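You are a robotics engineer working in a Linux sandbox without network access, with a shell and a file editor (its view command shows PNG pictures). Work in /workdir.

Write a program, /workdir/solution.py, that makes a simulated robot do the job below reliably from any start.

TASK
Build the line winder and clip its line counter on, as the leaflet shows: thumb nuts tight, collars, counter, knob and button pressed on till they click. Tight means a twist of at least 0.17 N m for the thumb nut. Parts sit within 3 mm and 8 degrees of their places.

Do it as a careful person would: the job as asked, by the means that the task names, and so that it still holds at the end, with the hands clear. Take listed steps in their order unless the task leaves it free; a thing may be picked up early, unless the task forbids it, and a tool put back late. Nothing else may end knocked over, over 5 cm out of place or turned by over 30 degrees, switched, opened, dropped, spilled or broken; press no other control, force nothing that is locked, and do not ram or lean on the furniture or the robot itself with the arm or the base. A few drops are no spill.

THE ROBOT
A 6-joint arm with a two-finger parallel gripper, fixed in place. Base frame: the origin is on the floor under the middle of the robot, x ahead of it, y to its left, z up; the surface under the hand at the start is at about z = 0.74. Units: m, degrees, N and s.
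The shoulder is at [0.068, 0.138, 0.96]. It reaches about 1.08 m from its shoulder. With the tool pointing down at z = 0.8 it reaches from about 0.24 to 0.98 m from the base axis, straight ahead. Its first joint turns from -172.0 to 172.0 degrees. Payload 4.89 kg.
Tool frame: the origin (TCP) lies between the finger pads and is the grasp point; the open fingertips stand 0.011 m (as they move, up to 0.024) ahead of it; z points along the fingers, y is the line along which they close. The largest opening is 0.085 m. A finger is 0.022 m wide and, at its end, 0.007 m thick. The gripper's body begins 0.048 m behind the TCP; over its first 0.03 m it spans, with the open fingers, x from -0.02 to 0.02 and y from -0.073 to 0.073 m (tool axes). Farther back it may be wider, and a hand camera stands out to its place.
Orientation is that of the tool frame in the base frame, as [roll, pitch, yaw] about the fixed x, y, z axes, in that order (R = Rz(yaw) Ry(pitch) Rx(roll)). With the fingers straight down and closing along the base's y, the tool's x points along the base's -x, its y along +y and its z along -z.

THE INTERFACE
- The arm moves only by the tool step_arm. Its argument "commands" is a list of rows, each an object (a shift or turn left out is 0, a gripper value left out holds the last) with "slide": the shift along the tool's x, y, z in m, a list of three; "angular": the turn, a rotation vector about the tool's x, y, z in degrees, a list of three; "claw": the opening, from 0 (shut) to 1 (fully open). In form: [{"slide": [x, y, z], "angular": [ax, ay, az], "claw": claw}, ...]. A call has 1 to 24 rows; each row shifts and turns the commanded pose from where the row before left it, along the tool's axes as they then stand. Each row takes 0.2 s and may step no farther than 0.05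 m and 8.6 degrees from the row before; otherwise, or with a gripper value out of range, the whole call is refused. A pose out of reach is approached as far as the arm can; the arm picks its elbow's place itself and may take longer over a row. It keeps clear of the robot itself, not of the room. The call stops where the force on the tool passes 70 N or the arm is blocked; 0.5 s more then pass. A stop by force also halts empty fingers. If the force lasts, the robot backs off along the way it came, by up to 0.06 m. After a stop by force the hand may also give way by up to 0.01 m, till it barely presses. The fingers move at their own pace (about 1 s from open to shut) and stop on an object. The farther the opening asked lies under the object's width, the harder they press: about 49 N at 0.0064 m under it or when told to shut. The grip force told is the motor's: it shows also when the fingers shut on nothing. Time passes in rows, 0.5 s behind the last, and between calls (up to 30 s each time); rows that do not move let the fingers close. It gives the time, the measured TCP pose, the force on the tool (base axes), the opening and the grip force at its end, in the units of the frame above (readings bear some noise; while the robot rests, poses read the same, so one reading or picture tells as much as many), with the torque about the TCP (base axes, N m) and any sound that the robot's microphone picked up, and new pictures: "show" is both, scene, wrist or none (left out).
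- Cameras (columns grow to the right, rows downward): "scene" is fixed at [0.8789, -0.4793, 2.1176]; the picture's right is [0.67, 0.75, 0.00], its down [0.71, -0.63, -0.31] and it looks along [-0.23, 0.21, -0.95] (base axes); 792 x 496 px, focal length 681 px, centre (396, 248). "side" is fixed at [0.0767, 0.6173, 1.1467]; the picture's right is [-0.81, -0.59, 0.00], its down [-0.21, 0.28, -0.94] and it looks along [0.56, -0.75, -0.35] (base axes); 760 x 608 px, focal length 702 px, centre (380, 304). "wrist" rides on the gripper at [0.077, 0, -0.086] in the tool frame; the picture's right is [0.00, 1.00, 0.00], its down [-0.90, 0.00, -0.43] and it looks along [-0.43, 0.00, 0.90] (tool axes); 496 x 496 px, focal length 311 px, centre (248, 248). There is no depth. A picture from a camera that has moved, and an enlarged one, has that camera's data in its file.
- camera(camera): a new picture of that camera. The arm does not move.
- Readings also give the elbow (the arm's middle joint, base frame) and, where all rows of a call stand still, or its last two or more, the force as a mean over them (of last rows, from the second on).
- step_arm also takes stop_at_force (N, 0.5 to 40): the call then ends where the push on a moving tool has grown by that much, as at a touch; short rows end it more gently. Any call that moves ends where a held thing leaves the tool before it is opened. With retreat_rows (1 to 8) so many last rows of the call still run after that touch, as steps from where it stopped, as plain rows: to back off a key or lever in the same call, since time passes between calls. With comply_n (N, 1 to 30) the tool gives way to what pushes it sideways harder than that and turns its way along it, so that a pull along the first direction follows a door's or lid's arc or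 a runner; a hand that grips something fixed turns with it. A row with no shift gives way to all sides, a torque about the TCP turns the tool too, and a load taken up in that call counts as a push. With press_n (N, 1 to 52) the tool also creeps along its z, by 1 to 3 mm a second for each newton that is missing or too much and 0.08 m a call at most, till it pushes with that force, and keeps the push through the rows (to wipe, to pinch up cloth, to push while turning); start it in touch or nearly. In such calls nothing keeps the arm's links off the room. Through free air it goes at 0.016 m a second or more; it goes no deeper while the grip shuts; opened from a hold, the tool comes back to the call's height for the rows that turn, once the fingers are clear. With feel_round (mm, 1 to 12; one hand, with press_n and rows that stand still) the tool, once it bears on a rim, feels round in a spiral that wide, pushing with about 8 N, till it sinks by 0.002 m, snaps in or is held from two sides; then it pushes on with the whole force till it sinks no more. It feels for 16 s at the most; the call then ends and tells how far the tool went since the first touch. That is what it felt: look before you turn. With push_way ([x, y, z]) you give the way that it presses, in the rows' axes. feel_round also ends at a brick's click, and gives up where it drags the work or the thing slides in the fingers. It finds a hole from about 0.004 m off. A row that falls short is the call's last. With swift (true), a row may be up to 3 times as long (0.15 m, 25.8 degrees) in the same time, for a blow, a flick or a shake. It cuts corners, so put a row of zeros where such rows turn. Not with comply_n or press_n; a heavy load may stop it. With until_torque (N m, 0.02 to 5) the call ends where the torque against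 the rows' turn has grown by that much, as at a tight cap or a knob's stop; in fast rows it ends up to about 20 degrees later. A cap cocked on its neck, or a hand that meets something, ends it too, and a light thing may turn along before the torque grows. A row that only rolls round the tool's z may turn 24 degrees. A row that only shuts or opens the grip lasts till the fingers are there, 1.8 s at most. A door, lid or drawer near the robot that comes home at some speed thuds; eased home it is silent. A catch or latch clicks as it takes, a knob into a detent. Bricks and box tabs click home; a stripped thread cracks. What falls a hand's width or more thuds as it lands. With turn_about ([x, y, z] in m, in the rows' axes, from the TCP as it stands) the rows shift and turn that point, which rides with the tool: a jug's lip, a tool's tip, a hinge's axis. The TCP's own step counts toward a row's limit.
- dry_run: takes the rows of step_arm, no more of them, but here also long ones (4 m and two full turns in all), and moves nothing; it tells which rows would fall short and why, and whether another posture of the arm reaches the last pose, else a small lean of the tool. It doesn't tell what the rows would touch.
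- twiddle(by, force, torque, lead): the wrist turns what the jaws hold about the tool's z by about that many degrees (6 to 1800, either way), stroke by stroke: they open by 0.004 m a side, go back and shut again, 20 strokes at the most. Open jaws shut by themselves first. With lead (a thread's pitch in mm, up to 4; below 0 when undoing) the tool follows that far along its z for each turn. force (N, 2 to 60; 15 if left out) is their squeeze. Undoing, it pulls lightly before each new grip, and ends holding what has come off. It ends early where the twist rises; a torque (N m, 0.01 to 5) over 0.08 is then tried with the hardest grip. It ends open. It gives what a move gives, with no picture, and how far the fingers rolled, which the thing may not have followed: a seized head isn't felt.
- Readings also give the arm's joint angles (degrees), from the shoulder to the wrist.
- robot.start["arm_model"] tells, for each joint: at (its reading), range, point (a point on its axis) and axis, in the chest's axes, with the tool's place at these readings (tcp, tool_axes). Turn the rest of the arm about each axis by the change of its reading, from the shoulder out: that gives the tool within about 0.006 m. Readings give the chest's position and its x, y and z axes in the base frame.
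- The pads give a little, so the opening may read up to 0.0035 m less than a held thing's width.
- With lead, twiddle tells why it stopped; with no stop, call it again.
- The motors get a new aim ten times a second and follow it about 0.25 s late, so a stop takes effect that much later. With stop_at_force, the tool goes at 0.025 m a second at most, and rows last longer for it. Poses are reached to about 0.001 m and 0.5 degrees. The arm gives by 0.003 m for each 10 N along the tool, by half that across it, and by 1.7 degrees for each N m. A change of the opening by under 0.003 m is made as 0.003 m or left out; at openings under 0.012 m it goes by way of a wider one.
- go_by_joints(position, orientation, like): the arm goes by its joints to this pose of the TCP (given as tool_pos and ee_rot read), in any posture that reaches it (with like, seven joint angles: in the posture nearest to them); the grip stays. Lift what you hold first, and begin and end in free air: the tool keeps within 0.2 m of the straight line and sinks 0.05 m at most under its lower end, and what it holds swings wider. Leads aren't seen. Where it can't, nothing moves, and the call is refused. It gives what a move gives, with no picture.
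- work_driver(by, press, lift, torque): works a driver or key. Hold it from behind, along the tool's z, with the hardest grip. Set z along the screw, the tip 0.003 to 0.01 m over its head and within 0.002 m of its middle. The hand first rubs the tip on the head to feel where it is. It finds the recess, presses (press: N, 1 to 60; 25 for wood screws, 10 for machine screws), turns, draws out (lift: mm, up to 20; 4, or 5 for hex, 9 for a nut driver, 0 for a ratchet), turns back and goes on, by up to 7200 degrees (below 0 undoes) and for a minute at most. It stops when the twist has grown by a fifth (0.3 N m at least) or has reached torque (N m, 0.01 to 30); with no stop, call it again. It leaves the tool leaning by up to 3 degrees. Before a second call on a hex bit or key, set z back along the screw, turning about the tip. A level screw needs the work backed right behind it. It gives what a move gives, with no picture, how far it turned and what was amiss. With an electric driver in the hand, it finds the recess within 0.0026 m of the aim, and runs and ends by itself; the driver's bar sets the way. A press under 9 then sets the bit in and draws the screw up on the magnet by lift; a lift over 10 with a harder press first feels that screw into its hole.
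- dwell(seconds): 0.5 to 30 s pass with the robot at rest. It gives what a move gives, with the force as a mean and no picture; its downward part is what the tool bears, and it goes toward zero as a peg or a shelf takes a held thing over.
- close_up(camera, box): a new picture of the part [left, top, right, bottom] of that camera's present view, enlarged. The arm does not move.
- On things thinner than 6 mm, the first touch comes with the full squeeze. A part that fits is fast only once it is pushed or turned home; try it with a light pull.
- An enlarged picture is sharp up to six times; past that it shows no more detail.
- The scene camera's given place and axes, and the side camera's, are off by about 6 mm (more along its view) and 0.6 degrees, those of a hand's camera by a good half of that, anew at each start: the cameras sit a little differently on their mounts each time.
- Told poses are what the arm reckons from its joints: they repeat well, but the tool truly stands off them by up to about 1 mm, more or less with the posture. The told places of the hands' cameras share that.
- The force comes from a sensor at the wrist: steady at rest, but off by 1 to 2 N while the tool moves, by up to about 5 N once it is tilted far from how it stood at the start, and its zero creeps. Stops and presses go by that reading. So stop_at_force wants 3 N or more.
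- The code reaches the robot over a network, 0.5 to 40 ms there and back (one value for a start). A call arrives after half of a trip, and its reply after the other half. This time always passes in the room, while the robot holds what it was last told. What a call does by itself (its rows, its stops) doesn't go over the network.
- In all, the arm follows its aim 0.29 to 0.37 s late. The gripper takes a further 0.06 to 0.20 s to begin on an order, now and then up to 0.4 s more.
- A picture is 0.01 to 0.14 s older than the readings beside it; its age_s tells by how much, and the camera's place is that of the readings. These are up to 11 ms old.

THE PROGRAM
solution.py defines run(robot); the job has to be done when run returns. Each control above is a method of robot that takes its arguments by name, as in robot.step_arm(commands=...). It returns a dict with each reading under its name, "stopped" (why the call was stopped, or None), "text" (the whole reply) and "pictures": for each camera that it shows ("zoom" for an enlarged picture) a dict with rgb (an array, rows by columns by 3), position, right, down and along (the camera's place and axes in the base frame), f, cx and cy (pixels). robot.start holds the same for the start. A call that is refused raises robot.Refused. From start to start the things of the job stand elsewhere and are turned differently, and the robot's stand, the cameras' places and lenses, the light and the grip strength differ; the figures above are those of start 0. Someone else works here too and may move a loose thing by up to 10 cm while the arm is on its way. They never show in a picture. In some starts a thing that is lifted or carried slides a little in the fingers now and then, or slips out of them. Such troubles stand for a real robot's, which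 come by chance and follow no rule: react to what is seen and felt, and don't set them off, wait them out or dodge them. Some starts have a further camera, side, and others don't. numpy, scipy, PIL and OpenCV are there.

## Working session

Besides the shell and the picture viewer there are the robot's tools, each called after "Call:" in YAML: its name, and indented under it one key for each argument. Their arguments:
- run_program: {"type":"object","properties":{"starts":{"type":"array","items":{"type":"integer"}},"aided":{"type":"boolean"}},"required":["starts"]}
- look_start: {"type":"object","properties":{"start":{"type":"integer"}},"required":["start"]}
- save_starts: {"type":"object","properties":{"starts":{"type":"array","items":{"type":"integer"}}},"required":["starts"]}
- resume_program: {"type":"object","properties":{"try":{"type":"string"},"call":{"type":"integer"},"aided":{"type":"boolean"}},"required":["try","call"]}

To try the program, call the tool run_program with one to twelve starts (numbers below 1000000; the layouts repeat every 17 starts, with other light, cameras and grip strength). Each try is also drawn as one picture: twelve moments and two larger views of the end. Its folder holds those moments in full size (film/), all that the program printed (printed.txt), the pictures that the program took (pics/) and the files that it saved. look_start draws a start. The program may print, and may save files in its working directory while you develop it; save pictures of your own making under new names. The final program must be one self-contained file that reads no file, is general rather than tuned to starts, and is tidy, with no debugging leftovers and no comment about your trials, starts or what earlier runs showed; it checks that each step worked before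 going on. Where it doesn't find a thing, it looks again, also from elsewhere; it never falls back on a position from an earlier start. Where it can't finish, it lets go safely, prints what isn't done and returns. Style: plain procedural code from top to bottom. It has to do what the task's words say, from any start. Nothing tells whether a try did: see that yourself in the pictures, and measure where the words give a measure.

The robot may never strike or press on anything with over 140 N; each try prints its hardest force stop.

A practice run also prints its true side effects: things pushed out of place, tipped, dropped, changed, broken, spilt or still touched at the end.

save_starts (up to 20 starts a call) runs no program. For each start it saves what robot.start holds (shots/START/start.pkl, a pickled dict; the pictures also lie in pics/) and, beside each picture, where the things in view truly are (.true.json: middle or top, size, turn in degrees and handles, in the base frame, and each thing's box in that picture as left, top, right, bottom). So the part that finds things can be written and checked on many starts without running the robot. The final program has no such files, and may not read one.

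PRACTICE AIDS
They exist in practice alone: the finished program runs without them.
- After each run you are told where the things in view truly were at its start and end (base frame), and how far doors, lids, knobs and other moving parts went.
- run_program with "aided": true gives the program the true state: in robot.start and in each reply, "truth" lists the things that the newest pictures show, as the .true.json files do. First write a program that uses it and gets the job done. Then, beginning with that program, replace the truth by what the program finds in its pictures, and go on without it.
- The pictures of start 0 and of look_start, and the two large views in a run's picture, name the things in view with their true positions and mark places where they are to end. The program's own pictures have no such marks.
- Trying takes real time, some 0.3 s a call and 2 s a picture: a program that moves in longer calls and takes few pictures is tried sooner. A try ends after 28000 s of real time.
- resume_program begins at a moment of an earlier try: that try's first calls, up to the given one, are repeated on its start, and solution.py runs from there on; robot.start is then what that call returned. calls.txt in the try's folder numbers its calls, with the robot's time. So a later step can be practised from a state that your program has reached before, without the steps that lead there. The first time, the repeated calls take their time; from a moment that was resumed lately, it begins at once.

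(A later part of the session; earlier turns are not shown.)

```bash
cd /workdir; cat src/g_grip.py
```

```text
# ---------------------------------------------------------------- gripping

# Where the pads may pinch a part: the middle between them, the axis they close along, the width there,
# and how far past that middle the fingertips should reach.
PINCHES = {
    "axle upright": [((0, 0, 48), X, 31.7, 14), ((0, -60, 57.9), X, 7.8, 7), ((0, -25, 57.9), Z, 7.8, 7)]
                    + [((x, 0, 3.9), axis, width, 7) for x in (-42, 42) for axis, width in ((Y, 35.6), (Z, 7.8))],
    "thumb nut": [((0, 0, 10), X, 23.6, 7.5), ((0, 0, 7.2), Z, 14.5, 4.5)],
    "brake hub": [((0, 0, 0), X, 43.7, 13), ((0, 0, 12), Y, 11.5, 4.5)],
    "felt washer": [((0, 0, 0), X, 35.4, 11)],
    "braid spool": [((0, y, 0), X, 74, 14) for y in (0, 14, -14)] + [((0, 0, 30), Y, 53.8, 7)],
    "brass spacer": [((0, 0, 0), X, 19.7, 5), ((0, 0, 2), Y, 17.5, 4.5)],
    "axle collar": [((0, 0, 0), X, 26.8, 8), ((0, 0, 5), Y, 13.8, 4.5)],
    "drive disc": [((0, 0, 0), X, 45.5, 13), ((0, 0, 12), Y, 9.8, 4.5)],
    "take-up spool": [((0, 0, 0), X, 21.9, 13), ((0, 25, 0), X, 55.2, 8), ((0, 0, 16), Y, 53.8, 7)],
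    "shaft collar": [((0, 0, 0), X, 22.8, 6), ((0, 0, 3), Y, 13.9, 4.5)],
    "counter rail": [((0, y, 8), X, 21.7, 6) for y in (0, 20, -20, 40, -40, 58, -58)]
                    + [((x, y, 6.8), Z, 13.6, 3) for x in (8, -8) for y in (30, -30, 55, -55)],
    "counter shoe": [((0, 0, 6.5), Y, 41.7, 4.5), ((0, 0, 18), Y, 15.6, 5), ((0, 0, 18), X, 9.6, 5),
                     ((0, 16, 6.5), X, 25.7, 4.5), ((0, -16, 6.5), X, 25.7, 4.5), ((0, 0, 10.6), Z, 21.3, 3)],
    "line counter": [((5, 0, 33), Y, 35.6, 12), ((0.2, 0, 33), X, 48.6, 12)],
    "tool block": [((0, 0, 8), X, 23.7, 6), ((0, 0, 8), Y, 37.7, 6), ((0, 0, 6.85), Z, 13.7, 1.5)],
    "line guide": [((0, 0, z), axis, width, depth) for z in (34, 22, 10) for axis, width, depth in ((Y, 7.9, 11), (X, 13.8, 8))],
    "speed knob": [((0, 0, 8), X, 21.2, 5.5), ((0, 0, 8.2), Z, 16.4, 3)],
    "jog button": [((0, 0, 6.5), X, 16.3, 4.5), ((0, 0, 6), Z, 12.1, 3)],
}
RINGS = ("brake hub", "felt washer", "braid spool", "brass spacer", "axle collar", "drive disc", "take-up spool",
         "shaft collar")
ROUND = ("thumb nut", "speed knob", "jog button")
STEEP = -0.52  # the most that the tool's z may rise


@functools.cache
def alike(name):
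    """The turns that leave a part looking the same."""
    if name in RINGS:
        return np.array([turn(Z, half) @ turn(Y, angle) for half in (0, 180) for angle in range(0, 360, 15)])
    step = 15 if kind_of(name) in ROUND else 180 if name in ("counter rail", "tool block", "line guide") else 360
    return np.array([turn(Z, angle) for angle in range(0, 360, step)])


@functools.cache
def surface_of(name):
    return skin(model_of(name), 40 if name in RACKED else 4)


@functools.cache
def grips(name):
    """Ways to hold a part: (its pose in the tool's frame, its width, how much less firm it is than the best)."""
    ways = []
    for rank, (middle, closing, width, deepest) in enumerate(PINCHES[kind_of(name)]):
        depths = [deepest] + [depth for depth in (10, 7, 4.5, 3, 1.5) if depth < deepest]
        spins = closing[1] and name in RINGS or closing[2] and kind_of(name) in ROUND
        tilts = [0] if spins else range(-90, 91, 15) if name in RINGS else range(-165, 181, 15)
        for tilt, side, depth, aside in itertools.product(tilts, (1, -1), depths, (0, 4, -4, 7, -7, 9.5, -9.5)):
            pointing = carry(turn(closing, tilt), X if closing[2] else -Z)
            hand = frame(middle, np.cross(side * closing, pointing), pointing) @ shift(aside, 0, depth - tip_length(width))
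            ways.append((inv(hand), width, 20 * np.sqrt(rank) + 40 / depth + aside ** 2 / 6))
    return ways


def ranked(name, poses, lean=0):
    """The grips that suit a part at all the poses, firm ones with an upright tool first. The pads may lean against it."""
    ways = []
    for grip, width, cost in grips(name):
        middle = shift(0, 0, tip_length(width) - 6)
        grip = middle @ turn(X, lean) @ inv(middle) @ grip
        rises = np.array([(pose[2, :3] @ alike(name)[:, :3, :3] @ grip[2, :3]).min() for pose in poses])
        if rises.max() < STEEP:
            slants = np.degrees(np.arccos(np.minimum(-rises, 1)))
            ways.append((cost + (slants / 4 + slants ** 2 / 400).sum(), grip, width + abs(lean) / 6))
    return [way[1:] for way in sorted(ways, key=lambda way: way[0])]


def gap_for(width):
    return min(OPEN, width + 7)


def strain(pose):
    return angle_between(pose[:3, 2], -Z) + abs(posture(pose)[1]) / 40


def stances(name, pose, grip, width):
    """The tool poses within reach that have the part at a pose, the most upright and least rolled first."""
    tools = pose @ alike(name) @ inv(grip)
    tools = tools[tools[:, 2, 2] < STEEP]
    tools = tools[(tools[:, 2, :3] @ hand_points(width).T).min(1) + tools[:, 2, 3] > state["bench"] + 1]
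    return sorted((pose for pose in tools if reachable(pose, 2)), key=strain)


def fits(name, pose, width, back):
    """Whether the hand has room at a tool pose, shut and open, and can draw back from there by the given steps."""
    return (room(pose, gap_for(width), (name,)) > 1 and room(pose, width, (name,)) > 1
            and all(reachable(moved(pose, step)) and room(moved(pose, step), gap_for(width), (name,)) > 1 for step in back))


def holdable(name, grip, width):
    """Whether nothing but the pads touches the part."""
    points = carry(inv(grip), hand_points(width))
    return distance_to(shape_of(name), points).min() > -0.8


def pick_pose(name, grip, width):
    """A tool pose that has a grip on a part where it lies, other than those at which the hand was balked."""
    for pose in stances(name, things[name], grip, width):
        if (all(apart(pose, other)[0] > 2.5 or apart(pose, other)[1] > 10 for other in state["balked"])
                and fits(name, pose, width, (-25 * pose[:3, 2], -60 * pose[:3, 2], 30 * Z))):
            return pose
    return None


def shorts(name):
    """How far before the seat the hand may stop: a ring can be pushed the rest of the way."""
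    return (0, 3, 6, 9, 12, 15, 20) if name in RINGS else (0,)


def seat_pose(name, seat, way, run_in, grip, width):
    """A tool pose that has the part at its seat."""
    back = (-way * run_in / 2, -way * (run_in + 10), 25 * Z)
    for short, pose in itertools.product(shorts(name), stances(name, seat, grip, width)):
        if short <= max(0, run_in - 7) and fits(name, moved(pose, -way * short), width, back):
            return pose
    return None


def plan_grip(name, seat, way, run_in):
    """The plainest grip that suits the part both where it lies and at its seat."""
    for grip, width in ranked(name, [things[name], seat]):
        if (pick := pick_pose(name, grip, width)) is not None and holdable(name, grip, width):
            if (place := seat_pose(name, seat, way, run_in, grip, width)) is not None:
                return grip, width, pick, place
    return None


def free_places():
    """Places on the bench in front of the base, those with the most room first."""
    places = [carry(things["base"], (x, y, 0)) for x in (-200, -260) for y in range(-360, 241, 50)]
    others = bodies((state["held"],))

    def merit(place):
        nearest = min(distance_to(shape, carry(inv(pose), [place + 5 * Z]))[0] for pose, shape in others)
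        return min(nearest, 120) - abs(norm((place - state["arm"]["root"])[:2]) - 520) / 8

    return sorted(places, key=merit, reverse=True)


def tilt_of(name, pose):
    """How far a part is from its own way up."""
    return min(angle_between((pose @ same)[:3, 2], Z) for same in alike(name))


def rests(name):
    """The ways to set a part down, the most upright first."""
    return sorted((rest for rest, _ in resting(name) if not 1 < tilt_of(name, rest) < 75), key=lambda rest: round(tilt_of(name, rest)))


def release(name, rest, grip, width):
    """How to hold the tool over the origin so that the part, let go, comes to a given rest; at need it tips the last bit."""
    points = carry(grip, surface_of(name))
    centre = carry(grip, balance_of(shape_of(name)))
    down = max(alike(name)[:, :3, :3] @ -rest[2, :3] @ grip[:3, :3].T, key=lambda one: one[2])
    axis, slant = unit(np.cross(down, Z) + 1e-6 * X), angle_between(down, Z)
    for tip in (0, 12, 24, 36):
        way, further = carry(turn(axis, tip), down), carry(turn(axis, tip + 10), down)
        if tip and ((points - centre) @ further).max() <= ((points - centre) @ way).max():
            break
        foot = (points @ way).max()
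        fingers = max((hand_points(width) @ way).max(), (hand_points(gap_for(width)) @ way).max()) + 1.5
        if slant - tip < 56 and fingers - foot < 5:
            pose = turn(X, 180) @ turn(axis, slant - tip)
            return moved(pose, (0, 0, max(foot, fingers)) - carry(pose, centre) * (1, 1, 0))
    return None


def rest_pose(name, rest, grip, width, place):
    """A tool pose at which to let go of the part over a place, so that it comes to a given rest."""
    if (over := release(name, rest, grip, width)) is None:
        return None
    poses = sorted((shift(*place) @ turn(Z, yaw) @ over for yaw in range(0, 360, 30)), key=strain)
    return next((pose for pose in poses if reachable(pose, 4) and fits(name, pose, width, (-40 * pose[:3, 2], 30 * Z))), None)


def plan_aside(name):
    """The grip that takes a part to a free place and leaves it most upright; at need its pads lean against the part."""
    place = free_places()[0]
    for lean in (0, 10, -10, 20, -20):
        ways = ranked(name, [things[name]], lean)
        picks = functools.cache(lambda n: pick_pose(name, *ways[n]))
        for rest, (n, (grip, width)) in itertools.product(rests(name), enumerate(ways)):
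            if (release(name, rest, grip, width) is not None and picks(n) is not None
                    and holdable(name, grip, width + abs(lean) / 4) and rest_pose(name, rest, grip, width, place) is not None):
                return grip, width, picks(n)
    raise Stuck(f"the {name} can't be gripped where it lies")
```

```bash
cd /workdir; cat src/a_geometry.py src/b_parts.py src/c_arm.py
```

```text
"""Build the line winder as its leaflet shows.

Lengths are in mm and angles in degrees; poses are 4x4 matrices in the robot's base frame. Every part is a
small model of boxes and rods. The models are fitted to the edges in the hand camera's pictures, and they
serve to check each grip and each way of the hand for clearance.
"""
import contextlib
import functools
import itertools

import cv2
import numpy as np
from scipy.spatial import ConvexHull
from scipy.spatial.transform import Rotation

X, Y, Z = np.eye(3)
SOLID, MARK, BULK = "solid", "mark", "bulk"  # body with edges, edges alone (holes, labels), body alone


class Stuck(Exception):
    """A step cannot be finished."""


class Blocked(Stuck):
    """The hand cannot get to a pose."""


class Lost(Exception):
    """The held part has left the fingers."""


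# ---------------------------------------------------------------- geometry

def shift(x=0.0, y=0.0, z=0.0):
    pose = np.eye(4)
    pose[:3, 3] = x, y, z
    return pose


def turn(axis, angle=1.0):
    pose = np.eye(4)
    pose[:3, :3] = cv2.Rodrigues(np.radians(angle) * np.asarray(axis, float))[0]
    return pose


def frame(origin, x_axis, z_axis):
    pose = shift(*origin)
    pose[:3, :3] = np.array([x_axis, np.cross(z_axis, x_axis), z_axis]).T
    return pose


def inv(pose):
    return np.linalg.inv(pose)


def carry(pose, points):
    return np.asarray(points, float) @ pose[:3, :3].T + pose[:3, 3]


def moved(pose, step):
    return shift(*step) @ pose


def norm(vector):
    return float(np.linalg.norm(vector))


def unit(vector):
    return np.asarray(vector, float) / max(norm(vector), 1e-9)


def rotation_of(pose):
    return Rotation.from_matrix(pose[:3, :3]).as_rotvec(degrees=True)


def angle_between(a, b):
    return float(np.degrees(np.arccos(np.clip(unit(a) @ unit(b), -1, 1))))


def apart(a, b):
    """Distance and angle between two poses."""
    return norm(a[:3, 3] - b[:3, 3]), norm(rotation_of(inv(a) @ b))


def nudged(pose, twist, pivot):
    """The pose shifted by twist[:3] and turned by twist[3:] about a pivot, all in the pivot frame's axes."""
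    return pivot @ shift(*twist[:3]) @ turn(twist[3:]) @ inv(pivot) @ pose


def box(centre, size, role=SOLID):
    return None, np.array(centre, float), np.array(size, float) / 2, role


def rod(centre, diameter, length, axis=2, role=SOLID):
    half = np.full(3, diameter / 2)
    half[axis] = length / 2
    return axis, np.array(centre, float), half, role


def placed(shape, offset):
    return [(axis, centre + offset, half, role) for axis, centre, half, role in shape]


def bounds(shape):
    return (np.min([centre - half for _, centre, half, _ in shape], axis=0),
            np.max([centre + half for _, centre, half, _ in shape], axis=0))


def middle_of(shape, pose):
    return carry(pose, np.mean(bounds(shape), axis=0))


def balance_of(shape):
    """About where a shape's weight acts."""
    return np.average([centre for _, centre, _, _ in shape], axis=0, weights=[half.prod() * (role != MARK) for _, _, half, role in shape])


def size_of(shape):
    return norm(np.ptp(bounds(shape), axis=0))


def spread(half, spacing):
    count = max(1, int(2 * half / spacing))
    return ((np.arange(count) + 0.5) / count * 2 - 1) * half


def outline(shape, eye, spacing):
    """Points along the edges and the contours of a shape as seen from eye, and their directions."""
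    points, directions, axes = [], [], np.eye(3)
    for axis, centre, half, role in shape:
        if role == BULK:
            continue
        lines = []
        if axis is None:
            for a in range(3):
                i, j = (a + 1) % 3, (a + 2) % 3
                lines += [(a, s * half[i] * axes[i] + t * half[j] * axes[j]) for s in (-1, 1) for t in (-1, 1)]
        else:
            i, j = (axis + 1) % 3, (axis + 2) % 3
            around = spread(np.pi, min(spacing / half[i], 0.5))[:, None]
            for end in (-1, 1):
                points.append(centre + half[i] * (np.cos(around) * axes[i] + np.sin(around) * axes[j])
                              + end * half[axis] * axes[axis])
                directions.append(np.cos(around) * axes[j] - np.sin(around) * axes[i])
            sight = eye - centre
            facing = np.arctan2(sight[j], sight[i])
            grazing = np.arccos(min(1.0, half[i] / max(np.hypot(sight[i], sight[j]), 1e-6)))
            lines += [(axis, half[i] * (np.cos(a) * axes[i] + np.sin(a) * axes[j]))
                      for a in (facing - grazing, facing + grazing)]
        for a, offset in lines:
            if 2 * half[a] > spacing:
                along = spread(half[a], spacing)[:, None]
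                points.append(centre + offset + along * axes[a])
                directions.append(np.ones_like(along) * axes[a])
    return np.vstack(points), np.vstack(directions)


def skin(shape, spacing):
    """Points all over the surface of a shape."""
    points = []
    for axis, centre, half, role in shape:
        if role == MARK:
            continue
        ticks = [np.linspace(-1, 1, int(np.ceil(2 * h / spacing)) + 1) for h in half]
        cube = np.stack(np.meshgrid(*ticks), -1).reshape(-1, 3)
        cube = cube[np.abs(cube).max(1) > 0.999]
        if axis is not None:
            ring = [(axis + 1) % 3, (axis + 2) % 3]
            cube[:, ring] *= (np.abs(cube[:, ring]).max(1) / (np.linalg.norm(cube[:, ring], axis=1) + 1e-9))[:, None]
        points.append(centre + cube * half)
    return np.vstack(points)


def distance_to(shape, points):
    """Signed distance of each point from a shape."""
    nearest = np.full(len(points), np.inf)
    for axis, centre, half, role in shape:
        if role == MARK:
            continue
        offset = np.abs(points - centre)
        if axis is None:
            out = offset - half
        else:
            i, j = (axis + 1) % 3, (axis + 2) % 3
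            out = np.stack([np.hypot(offset[:, i], offset[:, j]) - half[i], offset[:, axis] - half[axis]], 1)
        nearest = np.minimum(nearest, np.linalg.norm(np.maximum(out, 0), axis=1) + np.minimum(out.max(1), 0))
    return nearest


def hidden(bodies, points, eye, swell=-0.3):
    """Which of the points one of the (pose, shape) bodies hides from eye."""
    covered = np.zeros(len(points), bool)
    for pose, shape in bodies:
        back = inv(pose)
        start = carry(back, points)
        way = carry(back, eye) - start
        way[np.abs(way) < 1e-9] = 1e-9
        for axis, centre, half, role in shape:
            if role == MARK:
                continue
            origin, half = start - centre, half + swell
            first, second = (-half - origin) / way, (half - origin) / way
            enter, leave = np.minimum(first, second).max(1), np.maximum(first, second).min(1)
            if axis is not None:
                ring = [(axis + 1) % 3, (axis + 2) % 3]
                a, b = (way[:, ring] ** 2).sum(1), (origin[:, ring] * way[:, ring]).sum(1)
                root = np.sqrt(np.maximum(b * b - a * ((origin[:, ring] ** 2).sum(1) - half[ring[0]] ** 2), 0))
                enter, leave = np.maximum(enter, (-b - root) / a), np.minimum(leave, (root - b) / a)
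            covered |= (leave > np.maximum(enter, 0)) & (enter < 1)
    return covered


# ---------------------------------------------------------------- the parts
# The base's frame lies on the bench under the middle of its plate: x to the back, y to the motor's side.
# Upright parts have their origin under their foot, round ones in the middle, with their bore along y.

def ring(diameter, length):
    return [rod((0, 0, 0), diameter, length, 1), rod((0, 0, 0), 8.7, length, 1, MARK)]


def spool(diameter, core, flange):
    return ([rod((0, side * (53.8 - flange) / 2, 0), diameter, flange, 1) for side in (-1, 1)]
            + [rod((0, 0, 0), core, 53.8 - 2 * flange, 1), rod((0, 0, 0), 8.7, 53.8, 1, MARK)])


def pin(x, y, diameter, foot, top, role=SOLID):
    return rod((x, y, (foot + top) / 2), diameter, top - foot, 2, role)


def cradle(x, y, length, width):
    return box((x, y, 7), (length, width, 4), BULK)


SHAPES = {
    "base": [box((0, 0, 5), (193.6, 297.6, 10)), box((37.9, 105.1, 40.8), (97.5, 79.4, 61.6)),
             box((-5.7, 105.1, 71.6), (10.3, 76.2, 0.1), MARK), rod((-53.2, 105.1, 47.6), 7.9, 84.6, 0),
             pin(-36.4, 22.2, 6.1, 10, 29.1), pin(75.6, 22.2, 6.1, 10, 29.1),
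             pin(-72.4, -27, 6.1, 10, 34.9), pin(-72.4, -133, 6.1, 10, 34.9),
             pin(13.4, 124.1, 6.1, 71.6, 80.2), pin(13.4, 84.1, 6.1, 71.6, 77.3),
             pin(59.4, 92.1, 5, 71.6, 79.4), pin(59.4, 118.1, 5, 71.6, 79.4),
             box((-78.4, 48.2, 18.7), (22.6, 16.7, 17.4)), box((-78.4, 48.2, 18.7), (14.6, 8.6, 17.4), MARK)],
    "axle upright": [box((0, 0, 3.9), (143.6, 35.6, 7.8)), box((0, 0, 32.9), (31.7, 11.4, 50.2)),
                     rod((0, 0, 57.9), 31.7, 11.4, 1), rod((0, -62.1, 57.9), 7.8, 112.8, 1),
                     pin(-56, 0, 6.8, 0, 7.8, MARK), pin(56, 0, 6.8, 0, 7.8, MARK)],
    "thumb nut": [pin(0, 0, 23.3, 5, 14.5), pin(0, 0, 13, 0, 5), pin(0, 0, 6.5, 0, 14.5, MARK)],
    "brake hub": ring(43.7, 11.5),
    "felt washer": ring(35.4, 7.9),
    "braid spool": spool(89.2, 74, 4.9),
    "brass spacer": ring(19.7, 17.5),
    "axle collar": ring(26.8, 13.8),
    "drive disc": ring(45.5, 9.8),
    "take-up spool": spool(55.2, 21.9, 3.9),
    "shaft collar": ring(22.8, 13.9),
    "counter rail": [box((0, 0, 6.8), (21.7, 131.7, 13.6)), pin(0, -53, 6.8, 0, 13.6, MARK),
                     pin(0, 53, 6.8, 0, 13.6, MARK), pin(0, -14, 5, 13.6, 22.4), pin(0, 14, 5, 13.6, 22.4)],
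    "counter shoe": [box((0, 0, 5.85), (25.7, 41.7, 11.7)), box((0, 0, 16.5), (9.6, 15.6, 9.6)),
                     pin(0, -14, 5.9, 0, 11.7, MARK), pin(0, 14, 5.9, 0, 11.7, MARK),
                     rod((-17.6, 0, 5.8), 4.6, 9.4, 0), rod((-25, 0, 5.8), 10.5, 5.5, 0)],
    "line counter": [box((0, 0, 5.5), (22.4, 28.4, 11)), box((0, 0, 16.1), (22.2, 28.3, 10.2)),
                     rod((5, 0, 33), 35.6, 36, 0), rod((-14, 0, 33), 33.4, 1.6, 0), rod((-22.1, 0, 33), 33.4, 1.6, 0),
                     rod((-18, 0, 33), 23, 8, 0, BULK), rod((0.2, 0, 33), 5, 48.4, 0, BULK),
                     box((-5.9, 0, 52.9), (8, 8, 6)), box((10.2, 0, 50.2), (23.6, 9, 3)), box((0, 0, 5), (10.8, 16.6, 10), MARK)],
    "tool block": [box((0, 0, 6.85), (23.7, 37.7, 13.7)), pin(0, 0, 11.8, 13.6, 13.7, MARK),
                   pin(0, -13, 5.8, 0, 13.7, MARK), pin(0, 13, 5.8, 0, 13.7, MARK)],
    "line guide": [box((0, 0, 23.9), (13.8, 7.9, 47.8)), rod((0, 0, 55.5), 18.5, 2.4, 1)],
    "speed knob": [pin(0, 0, 21.2, 0, 13.4), pin(0, 0, 19.5, 13.4, 16.4), pin(0, 0, 6.6, 0, 1, MARK)],
    "jog button": [pin(0, 0, 16.3, 0, 9), pin(0, 0, 16, 9, 12.1), pin(0, 0, 6.6, 0, 1, MARK)],
    "axle rack": [box((0, 0, 2.9), (137.6, 185, 5.8)), cradle(3, 47.3, 46, 62), cradle(27, -26.6, 32, 19),
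                  cradle(27, -74.6, 30, 16), cradle(-41, -23.6, 24, 25), cradle(-41, -73.6, 28, 22)],
    "shaft rack": [box((0, 0, 2.9), (95.6, 169.6, 5.8)), box((71, -5, 2.9), (46.5, 40, 5.8)), box((81, -5, 13), (23, 17, 14)),
                   cradle(-24, -51.9, 18, 33), cradle(5.8, 41, 62, 36), cradle(27.7, -52.2, 22, 26)],
    "leaflet": [box((0, 0, 152.5), (1, 420, 305))],
}


# ---------------------------------------------------------------- the arm and the hand

OPEN = 85.0
CAMERA = frame((77, 0, -86), Y, (-0.4306, 0, 0.9025))  # the hand camera in the tool's frame
state = {}   # the robot, its last reply, the commanded pose, what the hand holds, the calibration
things = {}  # name -> pose of all that has been found


def kind_of(name):
    return name.rstrip(" 0123456789")


def shape_of(name):
    return SHAPES[kind_of(name)]


def bodies(but=()):
    return [(pose, shape_of(name)) for name, pose in things.items() if name not in but]


def tip_length(opening):
    """How far the fingertips stand ahead of the TCP: the fingers swing forward as they close."""
    return float(np.sqrt(57.5 ** 2 - (opening / 2 - 5.7) ** 2) - 33)


def hand_bodies(opening):
    """The fingers with their links, the gripper's body and the camera, in the tool's frame."""
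    tip, half = tip_length(opening), opening / 2
    swing = np.radians(46) * (1 - opening / OPEN)
    knuckle = (30.6 + 31.5 * np.cos(swing) + 3.8 * np.sin(swing), -83.5 + 31.5 * np.sin(swing) - 3.8 * np.cos(swing))
    links = [((13.2, -77.5), (half + 7.5, tip - 44.5), 39), ((half + 7.5, tip - 44.5), (half + 25.5, tip - 51), 28),
             ((half + 25.5, tip - 51), knuckle, 28)]
    fingers, rest = [], []
    for side in (-1, 1):
        fingers.append((np.eye(4), [box((0, side * (half + 3.6), tip - 19), (22, 7.2, 38)),
                                    box((0, side * (half + 10), tip - 21), (16, 6, 34))]))
        for (y0, z0), (y1, z1), width in links:
            a, b = np.array([0, side * y0, z0]), np.array([0, side * y1, z1])
            rest.append((frame((a + b) / 2, X, unit(b - a)), [box((0, 0, 0), (width, 12, norm(b - a) + 10))]))
    rest.append((np.eye(4), [box((0, 0, -76), (40, 84, 42)), rod((0, 0, -155), 78, 120),
                             box((-48, 0, -103), (22, 28, 40)), box((55, 0, -101), (40, 22, 16))]))
    rest.append((CAMERA, [box((0, 0, -16), (30, 30, 30))]))
    return fingers + rest


def hand_points(opening):
    key = round(opening)
    if key not in state["hands"]:
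        state["hands"][key] = np.vstack([carry(pose, skin(shape, 4.5 if n < 2 else 11))
                                         for n, (pose, shape) in enumerate(hand_bodies(key))])
    return state["hands"][key]


def measure_arm(start):
    """The arm's dimensions, from the points and axes of its joints."""
    model = start["arm_model"]
    point, across = np.array(model["point"]) * 1000, np.array(model["axis"][1])
    flat = point - np.outer((point - point[0]) @ across, across)
    state["arm"] = dict(root=np.array(start["chest position"]) * 1000 + point[0],
                        side=(point[6] - point[0]) @ across, upper=norm(flat[3] - flat[1]),
                        fore=norm(flat[4] - flat[3]), wrist=norm(flat[6, :2] - flat[4, :2]),
                        hand=(flat[4, 2] - model["tcp"][2] * 1000))


def posture(pose):
    """How the arm, elbow up, stands for a tool pose: the elbow's bend, the wrist's roll, points along its links,
    the upper arm's rise."""
    arm, z = state["arm"], pose[:3, 2]
    wrist = pose[:3, 3] - arm["hand"] * z - arm["root"]
    heading = np.arctan2(wrist[1], wrist[0]) - np.arcsin(min(1.0, arm["side"] / max(norm(wrist[:2]), 1.0)))
    out = np.array([np.cos(heading), np.sin(heading), 0])
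    across = np.array([-out[1], out[0], 0])
    link = unit(np.cross(z, across))
    joint = wrist - arm["wrist"] * link - arm["side"] * across
    span = norm(joint)
    bend = np.arccos(np.clip((span ** 2 - arm["upper"] ** 2 - arm["fore"] ** 2) / (2 * arm["upper"] * arm["fore"]), -1, 1))
    rise = np.arctan2(joint[2], joint @ out) + np.arctan2(arm["fore"] * np.sin(bend), arm["upper"] + arm["fore"] * np.cos(bend))
    elbow = arm["upper"] * (np.cos(rise) * out + np.sin(rise) * Z)
    chain = [wrist + 50 * z, wrist, wrist - 50 * link, wrist - arm["wrist"] * link, joint + 60 * across, joint]
    chain += [joint + (elbow - joint) * part for part in (0.2, 0.4, 0.6)]
    roll = np.degrees(np.arctan2(np.cross(-link, pose[:3, 0]) @ z, -link @ pose[:3, 0]))
    return np.degrees(bend), roll, np.array(chain) + arm["root"], np.degrees(rise)


def reachable(pose, spare=0.0):
    bend, roll, _, rise = posture(pose)
    return 10 + spare <= bend <= 157 - spare / 4 and abs(roll) <= 166 - spare and rise <= 101 - spare and pose[2, 2] < -0.4


def rolled(position, pointing, roll):
    """The tool pose at a position, pointing a given way, with the wrist at a given roll."""
    pose = frame(position, unit(np.cross(Y, pointing)), unit(pointing))
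    return pose @ turn(Z, roll - posture(pose)[1])


def outward(position):
    return unit((np.asarray(position) - state["arm"]["root"]) * (1, 1, 0))


def clearance(points, but=(), far=40.0):
    """The least distance of the points from the bench and from the things on it."""
    least = min(far, points[:, 2].min() - state["bench"])
    for pose, shape in bodies(but):
        local = carry(inv(pose), points)
        low, high = bounds(shape)
        near = local[((local > low - far) & (local < high + far)).all(1)]
        if len(near):
            least = min(least, distance_to(shape, near).min())
    return least


def room(pose, opening, but=(), load=None):
    """The clearance of the hand, the arm's links and a load (points in the tool's frame) at a tool pose."""
    points = hand_points(opening) if load is None else np.vstack([hand_points(opening), load])
    return min(clearance(carry(pose, points), but), clearance(posture(pose)[2], but, 105) - 65)


def drive(rows, **options):
    """Run rows on the arm, and listen for a click. Tells why the call was stopped, if it was."""
    reply = state["reply"] = state["robot"].step_arm(commands=rows, **options)
    state["clicked"] = state["clicked"] or any(sound in reply["text"] for sound in ("snap", "click"))
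    if state["held"] and ("left the tool" in str(reply["stopped"]) or opening() < state["width"] - 4):
        state["aim"] = tool()
        raise Lost
    return reply["stopped"] or "out of reach" in reply["text"] and "out of reach"


def tool():
    reply = state["reply"]
    pose = shift(*np.array(reply["tool_pos"]) * 1000)
    pose[:3, :3] = Rotation.from_euler("xyz", reply["ee_rot"], degrees=True).as_matrix()
    return pose


def opening():
    return state["reply"]["grip_width"] * 1000


def force():
    return np.array(state["reply"]["force"])


def follow(poses, stride=45.0, **options):
    """Lead the commanded pose through the given ones. Tells whether the arm got through without a stop."""
    rows, start = [], state["aim"]
    for pose in poses:
        step = inv(state["aim"]) @ pose
        swing = rotation_of(step)
        count = int(max(1, np.ceil(norm(step[:3, 3]) / stride), np.ceil(norm(swing) / 8.3)))
        rows += [{"slide": (turn(swing, -n / count)[:3, :3] @ step[:3, 3] / count / 1000).tolist(),
                  "angular": (swing / count).tolist()} for n in range(count)]
        state["aim"] = pose
    for first in range(0, len(rows), 24):
        if drive(rows[first:first + 24], **options):
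            line = unit(poses[-1][:3, 3] - start[:3, 3])
            straight = len(poses) == 1 and apart(start, poses[0])[1] < 0.01
            state["aim"] = moved(start, line * ((tool() - start)[:3, 3] @ line)) if straight else tool()
            return False
    return True


def settle(goal):
    """Go to a pose in free air. The arm lands within half of its smallest step; any more is corrected."""
    for _ in range(3):
        if max(apart(state["aim"], goal)) > 0.01 and not follow([goal], stride=20):
            raise Blocked("the arm was stopped")
        off = inv(tool()) @ goal
        if np.abs(off[:3, 3]).max() < 0.65 and np.abs(rotation_of(off)).max() < 0.35:
            return
        state["aim"] = tool() @ shift(*np.clip(off[:3, 3], -0.3, 0.3)) @ turn(np.clip(rotation_of(off), -0.15, 0.15))


def set_fingers(width):
    drive([{"claw": float(np.clip(width / OPEN, 0, 1))}])


def blend(start, end):
    """Poses on an arc about the arm's first joint, with the wrist rolling within its range."""
    root = state["arm"]["root"]
    ends = []
    for pose in (start, end):
        x, y, z = pose[:3, 3] - root
        heading = np.degrees(np.arctan2(y, x))
        ends.append(np.r_[heading, np.hypot(x, y), z, posture(pose)[1], turn(Z, -heading)[:3, :3] @ pose[:3, 2]])
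    change = np.abs(ends[1] - ends[0])
    count = int(max(1, np.ceil(max(apart(start, end)[0] / 35, (change[0] + change[3]) / 7.5, norm(change[4:]) * 9))))
    poses = []
    for part in np.arange(1, count) / count:
        heading, radius, z, roll, *pointing = ends[0] + part * (ends[1] - ends[0])
        swing = turn(Z, heading)
        poses.append(rolled(root + carry(swing, (radius, 0, z)), carry(swing, pointing), roll))
    return poses + [end]


def raised(pose, height, inward):
    """The pose lifted to a height over the bench and drawn in, or pushed out, until the arm reaches it."""
    position = np.r_[pose[:2, 3], max(pose[2, 3], state["bench"] + height)]
    roll = np.clip(posture(pose)[1], -165, 165)
    if norm((position - state["arm"]["root"])[:2]) > 450:
        position = position - inward * outward(position)
    for _ in range(40):
        lifted = rolled(position, pose[:3, 2], roll)
        bend, _, _, rise = posture(lifted)
        if 20 <= bend <= 152 and rise < 100:
            break
        position = position + outward(position) * (10 if bend > 90 else -10)
    return lifted


def joined(stops):
    return [pose for a, b in zip(stops, stops[1:]) if max(apart(a, b)) > 0.01 for pose in blend(a, b)] or stops[-1:]


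def low_way(stops, room_at):
    """Stops on a way that rises only as far as what lies under it demands."""
    def at(pose, height):
        return moved(pose, (height - pose[2, 3]) * Z)

    poses, lowest = [stops[0], *joined(stops)], min(stops[0][2, 3], stops[-1][2, 3])
    needs = [poses[0][2, 3], *[lowest] * (len(poses) - 2), poses[-1][2, 3]]
    for n in range(1, len(poses) - 1):
        while (lack := 20 - room_at(at(poses[n], needs[n]))) > 0 and needs[n] < lowest + 220:
            needs[n] += max(8, lack)
    return [poses[0], *(at(pose, max(needs[max(n - 1, 0):n + 2])) for n, pose in enumerate(poses)), poses[-1]]


def low_ways(start, end, room_at):
    """Ways to carry a part: straight or round what stands between, the lowest first."""
    poses, across = blend(start, end), unit(np.cross(end[:3, 3] - start[:3, 3], Z))
    ways = [low_way([start, end], room_at)]
    for aside in (70, -70, 130, -130) if len(poses) > 4 else ():
        bends = [moved(poses[n], aside * across) for n in (len(poses) // 6, -1 - len(poses) // 5)]
        if all(beyond_stops(bend[:3, 3]) < 40 for bend in bends):
            ways.append(low_way([start, *bends, end], room_at))
    return sorted(ways, key=lambda stops: sum(stop[2, 3] - min(start[2, 3], end[2, 3]) + 20 for stop in stops))


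def high_ways(start, end):
    """Ever higher ways over what stands between, then ways that step aside before they rise or after they sink."""
    for height, inward in ((90, 0), (130, 0), (170, 0), (230, 0), (230, 90), (320, 0), (320, 150)):
        yield [start, raised(start, height, inward), raised(end, height, inward), end]
    for heading in range(0, 360, 45):
        step = carry(turn(Z, heading), (70, 0, 15))
        for first, last in ((moved(start, step), end), (start, moved(end, step))):
            yield [start, first, raised(first, 230, 0), raised(last, 230, 0), last, end]


def route(start, end):
    """Poses on the first way between two tool poses that keeps clear; else on the roomiest."""
    but, load = (), None
    if state["held"]:
        but, load = (state["held"],), carry(state["grip"], skin(shape_of(state["held"]), 9))

    def room_at(pose):
        return room(pose, opening(), but, load)

    wanted = min(15 if state["held"] else 25, room_at(start) - 3, room_at(end) - 3)
    short = [[start, end]] if apart(start, end)[0] < 120 else []
    best = min(3, wanted), None
    for stops in itertools.chain(short, low_ways(start, end, room_at) if state["held"] else [], high_ways(start, end)):
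        poses = joined(stops)
        if all(reachable(pose, -3) for pose in poses) and (least := min(map(room_at, poses))) >= best[0]:
            best = least, poses
            if least >= wanted:
                break
    if best[1] is None:
        raise Blocked("there is no clear way for the hand")
    return best[1]


def travel(end):
    """Take the hand to a pose; if it is stopped on its way, try once more from higher up."""
    stride = 19 if state["held"] else 45
    if not follow(route(state["aim"], end), stride):
        follow([moved(state["aim"], 40 * Z)], 10)
        if not follow(route(state["aim"], end), stride / 2):
            raise Blocked("the arm was stopped on its way")
    if apart(tool(), end)[0] > 1.5 or apart(tool(), end)[1] > 0.8:
        settle(end)
```

```bash
cd /workdir; cat src/d_vision.py src/e_base.py
```

```text
# ---------------------------------------------------------------- seeing

def as_view(picture, on_hand=True):
    """A picture with its camera's pose, prepared for finding edges."""
    told = shift(*np.array(picture["position"]) * 1000)
    told[:3, :3] = Rotation.from_matrix(np.array([picture["right"], picture["down"], picture["along"]]).T).as_matrix()
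    rgb = np.asarray(picture["rgb"], np.float32)
    tones = cv2.GaussianBlur(np.log(rgb + 25), (0, 0), 0.9)
    grain = float(np.median(np.linalg.norm(np.gradient(tones, axis=1), axis=2)))
    hand = [(tool() @ pose, shape) for pose, shape in hand_bodies(opening())[:-1]] if on_hand else []
    return dict(told=told, pose=told @ state["lens"] if on_hand else told, f=picture["f"], rgb=rgb, tones=tones,
                centre=np.array([picture["cx"], picture["cy"]]) - 0.5, grain=grain, hand=hand,
                heeded=np.ones(rgb.shape[:2], np.float32))


def pixels(view, points):
    local = carry(inv(view["pose"]), points)
    return view["centre"] + view["f"] * local[..., :2] / np.maximum(local[..., 2:], 1.0)


def rays(view, spots):
    flat = (np.asarray(spots, float) - view["centre"]) / view["f"]
    return np.concatenate([flat, np.ones_like(flat[..., :1])], -1) @ view["pose"][:3, :3].T


def on_level(view, spots, height):
    way, eye = rays(view, spots), view["pose"][:3, 3]
    return eye + way * (height - eye[2]) / np.minimum(way[..., 2:], -1e-3)


def photo(points=None):
    """A picture from the hand camera: the whole view, or enlarged to the given points."""
    robot = state["robot"]
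    if points is not None:
        spots = pixels(dict(state["wrist"], pose=tool() @ CAMERA), points)
        size = 2 * state["wrist"]["centre"][0] + 1
        low, high = np.clip(spots.min(0), 0, size), np.clip(spots.max(0), 0, size)
        half = int(max((high - low).max() / 2 + 8, size / 12 + 1))
        if half < 0.45 * size:
            u, v = np.clip((low + high) / 2, half, size - half).astype(int).tolist()
            return as_view(robot.close_up(camera="wrist", box=[u - half, v - half, u + half, v + half])["pictures"]["zoom"])
    return as_view(robot.camera(camera="wrist")["pictures"]["wrist"])


def corners(shape, pose, margin=0.0):
    low, high = bounds(shape)
    return carry(pose, list(itertools.product(*zip(low - margin, high + margin))))


def visible_edges(shape, pose, view, blockers, spacing=4.0):
    """The model's edge points that the view shows: where they are, their pixels, their normals in the picture."""
    eye = view["pose"][:3, 3]
    scale = view["f"] / max(norm(pose[:3, 3] - eye), 60)
    points, directions = outline(shape, carry(inv(pose), eye), max(0.7, spacing / scale))
    points, ahead = carry(pose, points), carry(pose, points + 0.05 * directions)
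    spots = pixels(view, points)
    along = pixels(view, ahead) - spots
    length = np.linalg.norm(along, axis=1)
    keep = (spots > 3).all(1) & (spots < np.array(view["rgb"].shape[1::-1]) - 4).all(1) & (length > 0.005 * scale)
    keep[keep] = ~hidden([(pose, shape)] + blockers, points[keep], eye)
    keep[keep] = ~hidden(view["hand"], points[keep], eye, 0.6)
    return points[keep], spots[keep], (along[keep] / length[keep, None])[:, ::-1] * (1, -1)


def in_sight(name, pose, stand):
    """The share of a part at a pose that no other thing hides from the hand camera, with the tool at a stand."""
    return 1 - hidden(bodies((name,)), carry(pose, skin(shape_of(name), 8)), (stand @ CAMERA)[:3, 3]).mean()


def edge_strength(view, slope):
    return np.clip((slope - 1.5 * view["grain"]) / (0.035 + view["grain"]), 0, 1)


def edge_matches(shape, pose, view, blockers, reach):
    """For each visible edge point the picture's edges beside it: their offsets in mm and their strengths."""
    points, spots, normals = visible_edges(shape, pose, view, blockers)
    if len(points) < 8:
        return None
    sight = points - view["pose"][:3, 3]
    pixel_size = (sight @ view["pose"][:3, 2])[:, None] / view["f"]
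    steps = np.arange(-1 - (span := int(max(4, reach / np.median(pixel_size)))), span + 2)
    tangents, profile = normals[:, ::-1] * (1, -1), 0
    for aside in (-1.5, 0, 1.5):
        grid = ((spots + aside * tangents)[:, None] + normals[:, None] * steps[:, None]).astype(np.float32)
        profile += cv2.remap(view["tones"], grid[..., 0], grid[..., 1], cv2.INTER_LINEAR,
                             borderMode=cv2.BORDER_REPLICATE) / 3
    slope = np.linalg.norm(np.gradient(profile, axis=1), axis=2)
    before, at, after = slope[:, :-2], slope[:, 1:-1], slope[:, 2:]
    peak = (at > before) & (at >= after)
    offsets = steps[1:-1] + peak * 0.5 * (before - after) / np.minimum(before - 2 * at + after, -1e-6)
    strength = peak * edge_strength(view, at) * np.sqrt(at / (at.max(1, keepdims=True) + 1e-9))
    planes = np.cross(rays(view, spots), rays(view, spots + tangents))
    planes /= np.linalg.norm(planes, axis=1, keepdims=True)
    per_pixel = ((rays(view, spots + normals) - rays(view, spots)) * planes).sum(1, keepdims=True) * view["f"] * pixel_size
    return dict(points=points, planes=planes, offsets=offsets * per_pixel, strength=strength,
                pixel=float(np.median(pixel_size)))


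def leverage(match, pivot):
    """How each edge point moves across its edge for a shift and a turn about the pivot frame."""
    planes = match["planes"] @ pivot[:3, :3]
    return np.hstack([planes, np.radians(np.cross(carry(inv(pivot), match["points"]), planes))])


def solve_edges(matches, levers, so_far, slack, reach):
    """The step that brings the edge points onto picture edges, held back by a prior; and the share that fits."""
    step, prior = np.zeros(len(slack)), np.diag(1 / np.square(slack))
    for width in np.array([0.6, 0.45, 0.35, 0.25, 0.2]) * reach:
        normal, pull, fits = prior.copy(), -prior @ so_far, []
        for match, lever in zip(matches, levers):
            blur = max(width, 0.7 * match["pixel"])
            miss = match["offsets"] - (lever @ step)[:, None]
            likely = match["strength"] * np.exp(-0.5 * (miss / blur) ** 2)
            fits.append((match["strength"] * (np.abs(miss) < max(0.45, 1.1 * match["pixel"]))).max(1))
            likely = likely / (likely.sum(1, keepdims=True) + 0.15) / (6 * blur ** 2)
            normal += (lever * likely.sum(1, keepdims=True)).T @ lever
            pull += lever.T @ (likely * match["offsets"]).sum(1)
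        step = np.linalg.solve(normal, pull)
    return step, float(np.concatenate(fits).mean())


def refine(shape, pose, views, slack, blockers=(), pivot=None, reaches=(3, 1.8, 1.1, 0.8)):
    """Fit a model's pose to the views. slack: how far it may be off along and about the pivot frame's axes."""
    pivot = shift(*pose[:3, 3]) if pivot is None else pivot
    twist, fit = np.zeros(6), 0.0
    for reach in reaches:
        matches = [edge_matches(shape, nudged(pose, twist, pivot), view, list(blockers), reach) for view in views]
        matches = [match for match in matches if match]
        if not matches:
            return pose, 0.0
        levers = [leverage(match, pivot @ shift(*twist[:3])) for match in matches]
        step, fit = solve_edges(matches, levers, twist, np.array(slack, float), reach)
        twist = twist + step
    return nudged(pose, twist, pivot), fit


def edge_maps(view, shrink):
    """The strength of the picture's edges in each of eight directions, at a coarser scale."""
    if shrink not in view.setdefault("maps", {}):
        tones = cv2.resize(view["tones"], None, fx=1 / shrink, fy=1 / shrink, interpolation=cv2.INTER_AREA)
        down, right = np.gradient(tones, axis=(0, 1))
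        maps = []
        for angle in np.arange(8) * np.pi / 8:
            c, s = float(np.cos(angle)), float(np.sin(angle))
            slope = np.linalg.norm(c * right + s * down, axis=2) - np.linalg.norm(c * down - s * right, axis=2)
            maps.append(cv2.GaussianBlur(np.clip(slope / (0.07 + 0.01 * shrink), 0, 1), (0, 0), 0.8))
        view["maps"][shrink] = np.array(maps) * cv2.resize(view["heeded"], tones.shape[1::-1], interpolation=cv2.INTER_AREA)
    return view["maps"][shrink]


def search(shape, poses, view, radius, blockers=(), plane=(X, Y), count=3):
    """The best few of the poses, each shifted in a plane by up to radius, by how well their edges show."""
    scale = view["f"] / norm(poses[0][:3, 3] - view["pose"][:3, 3])
    grain = max(min(radius / 14, 2), size_of(shape) / 70, 0.8, 1 / scale)
    shrink = max(1, round(grain * scale * 0.9))
    maps = edge_maps(view, shrink)
    ticks = np.arange(-int(radius / grain), int(radius / grain) + 1) * grain
    shifts = np.array([a * plane[0] + b * plane[1] for a in ticks for b in ticks if np.hypot(a, b) <= radius])
    results = []
    for pose in poses:
        points, _, normals = visible_edges(shape, pose, view, list(blockers), 2.5 * shrink)
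        if len(points) < 8:
            continue
        every = len(points) // (130 if len(shifts) < 2000 else 60) + 1
        points, normals = points[::every], normals[::every]
        layer = np.round(np.arctan2(normals[:, 1], normals[:, 0]) * 8 / np.pi).astype(int) % 8
        spots = ((pixels(view, points + shifts[:, None]) + 0.5) / shrink).astype(int)
        u, v = np.clip(spots[..., 0], 0, maps.shape[2] - 1), np.clip(spots[..., 1], 0, maps.shape[1] - 1)
        scores = (maps[layer, v, u] * ((u == spots[..., 0]) & (v == spots[..., 1]))).mean(1)
        results.append((scores.max(), moved(pose, shifts[scores.argmax()])))
    best = []
    for _, pose in sorted(results, key=lambda result: -result[0]):
        if all(apart(pose, other)[0] > 6 or apart(pose, other)[1] > 20 for other in best):
            best.append(pose)
        if len(best) == count:
            break
    return best


def silhouette(view, solids, swell=0.0):
    """The pixels that the (pose, shape) bodies cover."""
    mask = np.zeros(view["rgb"].shape[:2], np.uint8)
    back = inv(view["pose"])
    for pose, shape in solids:
        for axis, centre, half, role in shape:
            if role != MARK:
                points = carry(pose, skin([(axis, centre, half + swell, role)], half.max() / 3))
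                points = points[carry(back, points)[:, 2] > 15]
                if len(points) > 2:
                    cv2.fillConvexPoly(mask, cv2.convexHull(np.round(pixels(view, points)).astype(np.int32)), 1)
    return mask > 0


# ---------------------------------------------------------------- finding the base

def viewpoints(target, distance, rolls=(0, 45, -45, 90, -90, 135, -135, 163, -163), slants=(15,), shares=(1, 0.85, 0.7)):
    """Tool poses that look at a point from a distance, slanting so many degrees from straight above."""
    sight = carry(turn(X, 10), Z)  # the point shows above the picture's middle, clear of the fingers
    for share, slant, roll in itertools.product(shares, slants, rolls):
        pose = rolled(target, -Z, roll) @ turn(Y, 15.5 - slant)
        pose = moved(pose, target - carry(pose @ CAMERA, share * distance * sight))
        if (reachable(pose, 2) and room(pose, opening()) > 20
                and not hidden(bodies(), np.array([target + 30 * Z]), (pose @ CAMERA)[:3, 3]).any()):
            yield pose


def look_at(target, distance, **choices):
    """Take the camera to the first viewpoint that there is. Tells whether there was one."""
    for pose in itertools.islice(viewpoints(np.asarray(target, float), distance, **choices), 3):
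        with contextlib.suppress(Blocked):
            travel(pose)
            return True
    return False


def blue_plates(view):
    """The large blue patches within reach, the most likely first: each one's middle and its long side's heading."""
    rgb = cv2.GaussianBlur(view["rgb"], (0, 0), 1)
    blue = np.log((rgb[..., 2] + 12) / (rgb[..., 0] + 12))
    ticks = np.arange(-1100, 1100, 4.0)
    x, y = np.meshgrid(ticks, ticks)
    spots = pixels(view, np.dstack([x, y, np.full_like(x, state["bench"] + 10)])).astype(np.float32)
    plan = cv2.remap(blue, spots[..., 0], spots[..., 1], cv2.INTER_LINEAR) * (np.hypot(x, y) < 1100)
    mask = cv2.morphologyEx((plan > 0.7).astype(np.uint8), cv2.MORPH_CLOSE, np.ones((5, 5)))
    mask = cv2.morphologyEx(mask, cv2.MORPH_OPEN, cv2.getStructuringElement(cv2.MORPH_ELLIPSE, (17, 17)))
    count, labels = cv2.connectedComponents(mask)
    plates = []
    for label in range(1, count):
        patch = labels == label
        middle, sides, heading = cv2.minAreaRect(np.float32([x[patch], y[patch]]).T)
        likeness = np.median(plan[patch]) - abs(np.log(16 * patch.sum() / 60000))
        plates.append((likeness, np.r_[middle, state["bench"]], heading + 90 * (sides[0] > sides[1])))
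    return [plate[1:] for plate in sorted(plates, key=lambda plate: -plate[0])]


def base_near(place):
    """The base's pose and a picture of it, if it stands near the place."""
    for _ in range(3):
        if not look_at(place, 470, slants=(10, 25, 40)):
            return None
        view = photo()
        plates = [plate for plate in blue_plates(view) if norm(plate[0] - place) < 300]
        if not plates:
            return None
        guesses = [shift(*plates[0][0]) @ turn(Z, plates[0][1] + half + more)
                   for half in (0, 180) for more in range(-12, 13, 2)]
        fits = [refine(SHAPES["base"], guess, [view], (9, 9, 3, 0.2, 0.2, 3), reaches=(9, 6, 4, 3))
                for guess in search(SHAPES["base"], guesses, view, 45, count=4)]
        pose, fit = max(fits, key=lambda found: found[1])
        if fit > 0.5 and norm(pose[:3, 3] - place) < 90:
            return pose, view
        place = plates[0][0]
    return None


def find_base():
    """Try the blue patches that the scene camera shows; else swing the hand camera round. Gives a picture of it."""
    places = [plate[0] for plate in blue_plates(as_view(state["robot"].start["pictures"]["scene"], False))]
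    places += [carry(turn(Z, heading), (620, 0, state["bench"])) for heading in (0, 35, -35, 70, -70)]
    for place in places:
        if found := base_near(place):
            things["base"] = shift(*found[0][:2, 3], state["bench"]) @ turn(Z, rotation_of(found[0])[2])
            measure_cast(found[1])
            return found[1]
    raise Stuck("the base was not found")


def feel_bench():
    """Touch the base's plate with the fingertips: that gives the height of everything."""
    set_fingers(20)
    over = rolled(carry(things["base"], (15, -85, 22 + tip_length(20))), -Z, 0)
    travel(over)
    if follow([moved(over, -24 * Z)], stride=4, stop_at_force=4):
        raise Stuck("the base's plate was not felt")
    state["bench"] = things["base"][2, 3] = tool()[2, 3] - tip_length(opening()) - 10
    follow([over])
    set_fingers(OPEN)


def calibrate():
    """Fit the hand camera's true seat and the base's pose together, to views of the base from all sides."""
    views = []
    for x, y, roll, distance, slant in ((-10, 0, 0, 340, 15), (10, 95, 40, 200, 35), (-45, -65, 85, 220, 20),
                                        (0, 90, 160, 200, 20), (-20, -40, 160, 300, 35), (0, 95, -80, 260, 15),
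                                        (-40, -60, -160, 240, 20), (-20, 60, -120, 190, 30)):
        target = carry(things["base"], (x, y, 45 if y > 0 else 10))
        if look_at(target, distance, rolls=(roll,), slants=(slant, 25, 10)):
            views.append(photo(corners([box((0, 0, 0), (140, 140, 20))], shift(*target))))
    twist, slack = np.zeros(12), np.array([10, 10, 0.1, 0.01, 0.01, 2, 4, 4, 4, 0.5, 0.5, 0.5])
    for reach in (24, 18, 14, 10, 8, 6, 4, 3, 2, 1.5, 1.2, 1):
        base, matches, levers = nudged(things["base"], twist[:6], things["base"]), [], []
        for view in views:
            view["pose"] = view["told"] @ shift(*twist[6:9]) @ turn(twist[9:])
            if match := edge_matches(SHAPES["base"], base, view, [], reach):
                matches.append(match)
                levers.append(np.hstack([leverage(match, base), -leverage(match, view["pose"])]))
        step, fit = solve_edges(matches, levers, twist, slack, reach)
        twist += step
    if len(views) < 4 or fit < 0.4:
        raise Stuck("the hand camera could not be calibrated")
    things["base"] = nudged(things["base"], twist[:6], things["base"])
    state["lens"] = shift(*twist[6:9]) @ turn(twist[9:])


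def begin(robot):
    things.clear()
    state.update(robot=robot, reply=robot.start, hands={}, bench=740.0, held=None, grip=None, lens=np.eye(4),
                 clicked=False, balked=[], mounted=[], trails={}, sighted=[])
    state.update(aim=tool(), wrist=as_view(robot.start["pictures"]["wrist"]))
    measure_arm(robot.start)
```

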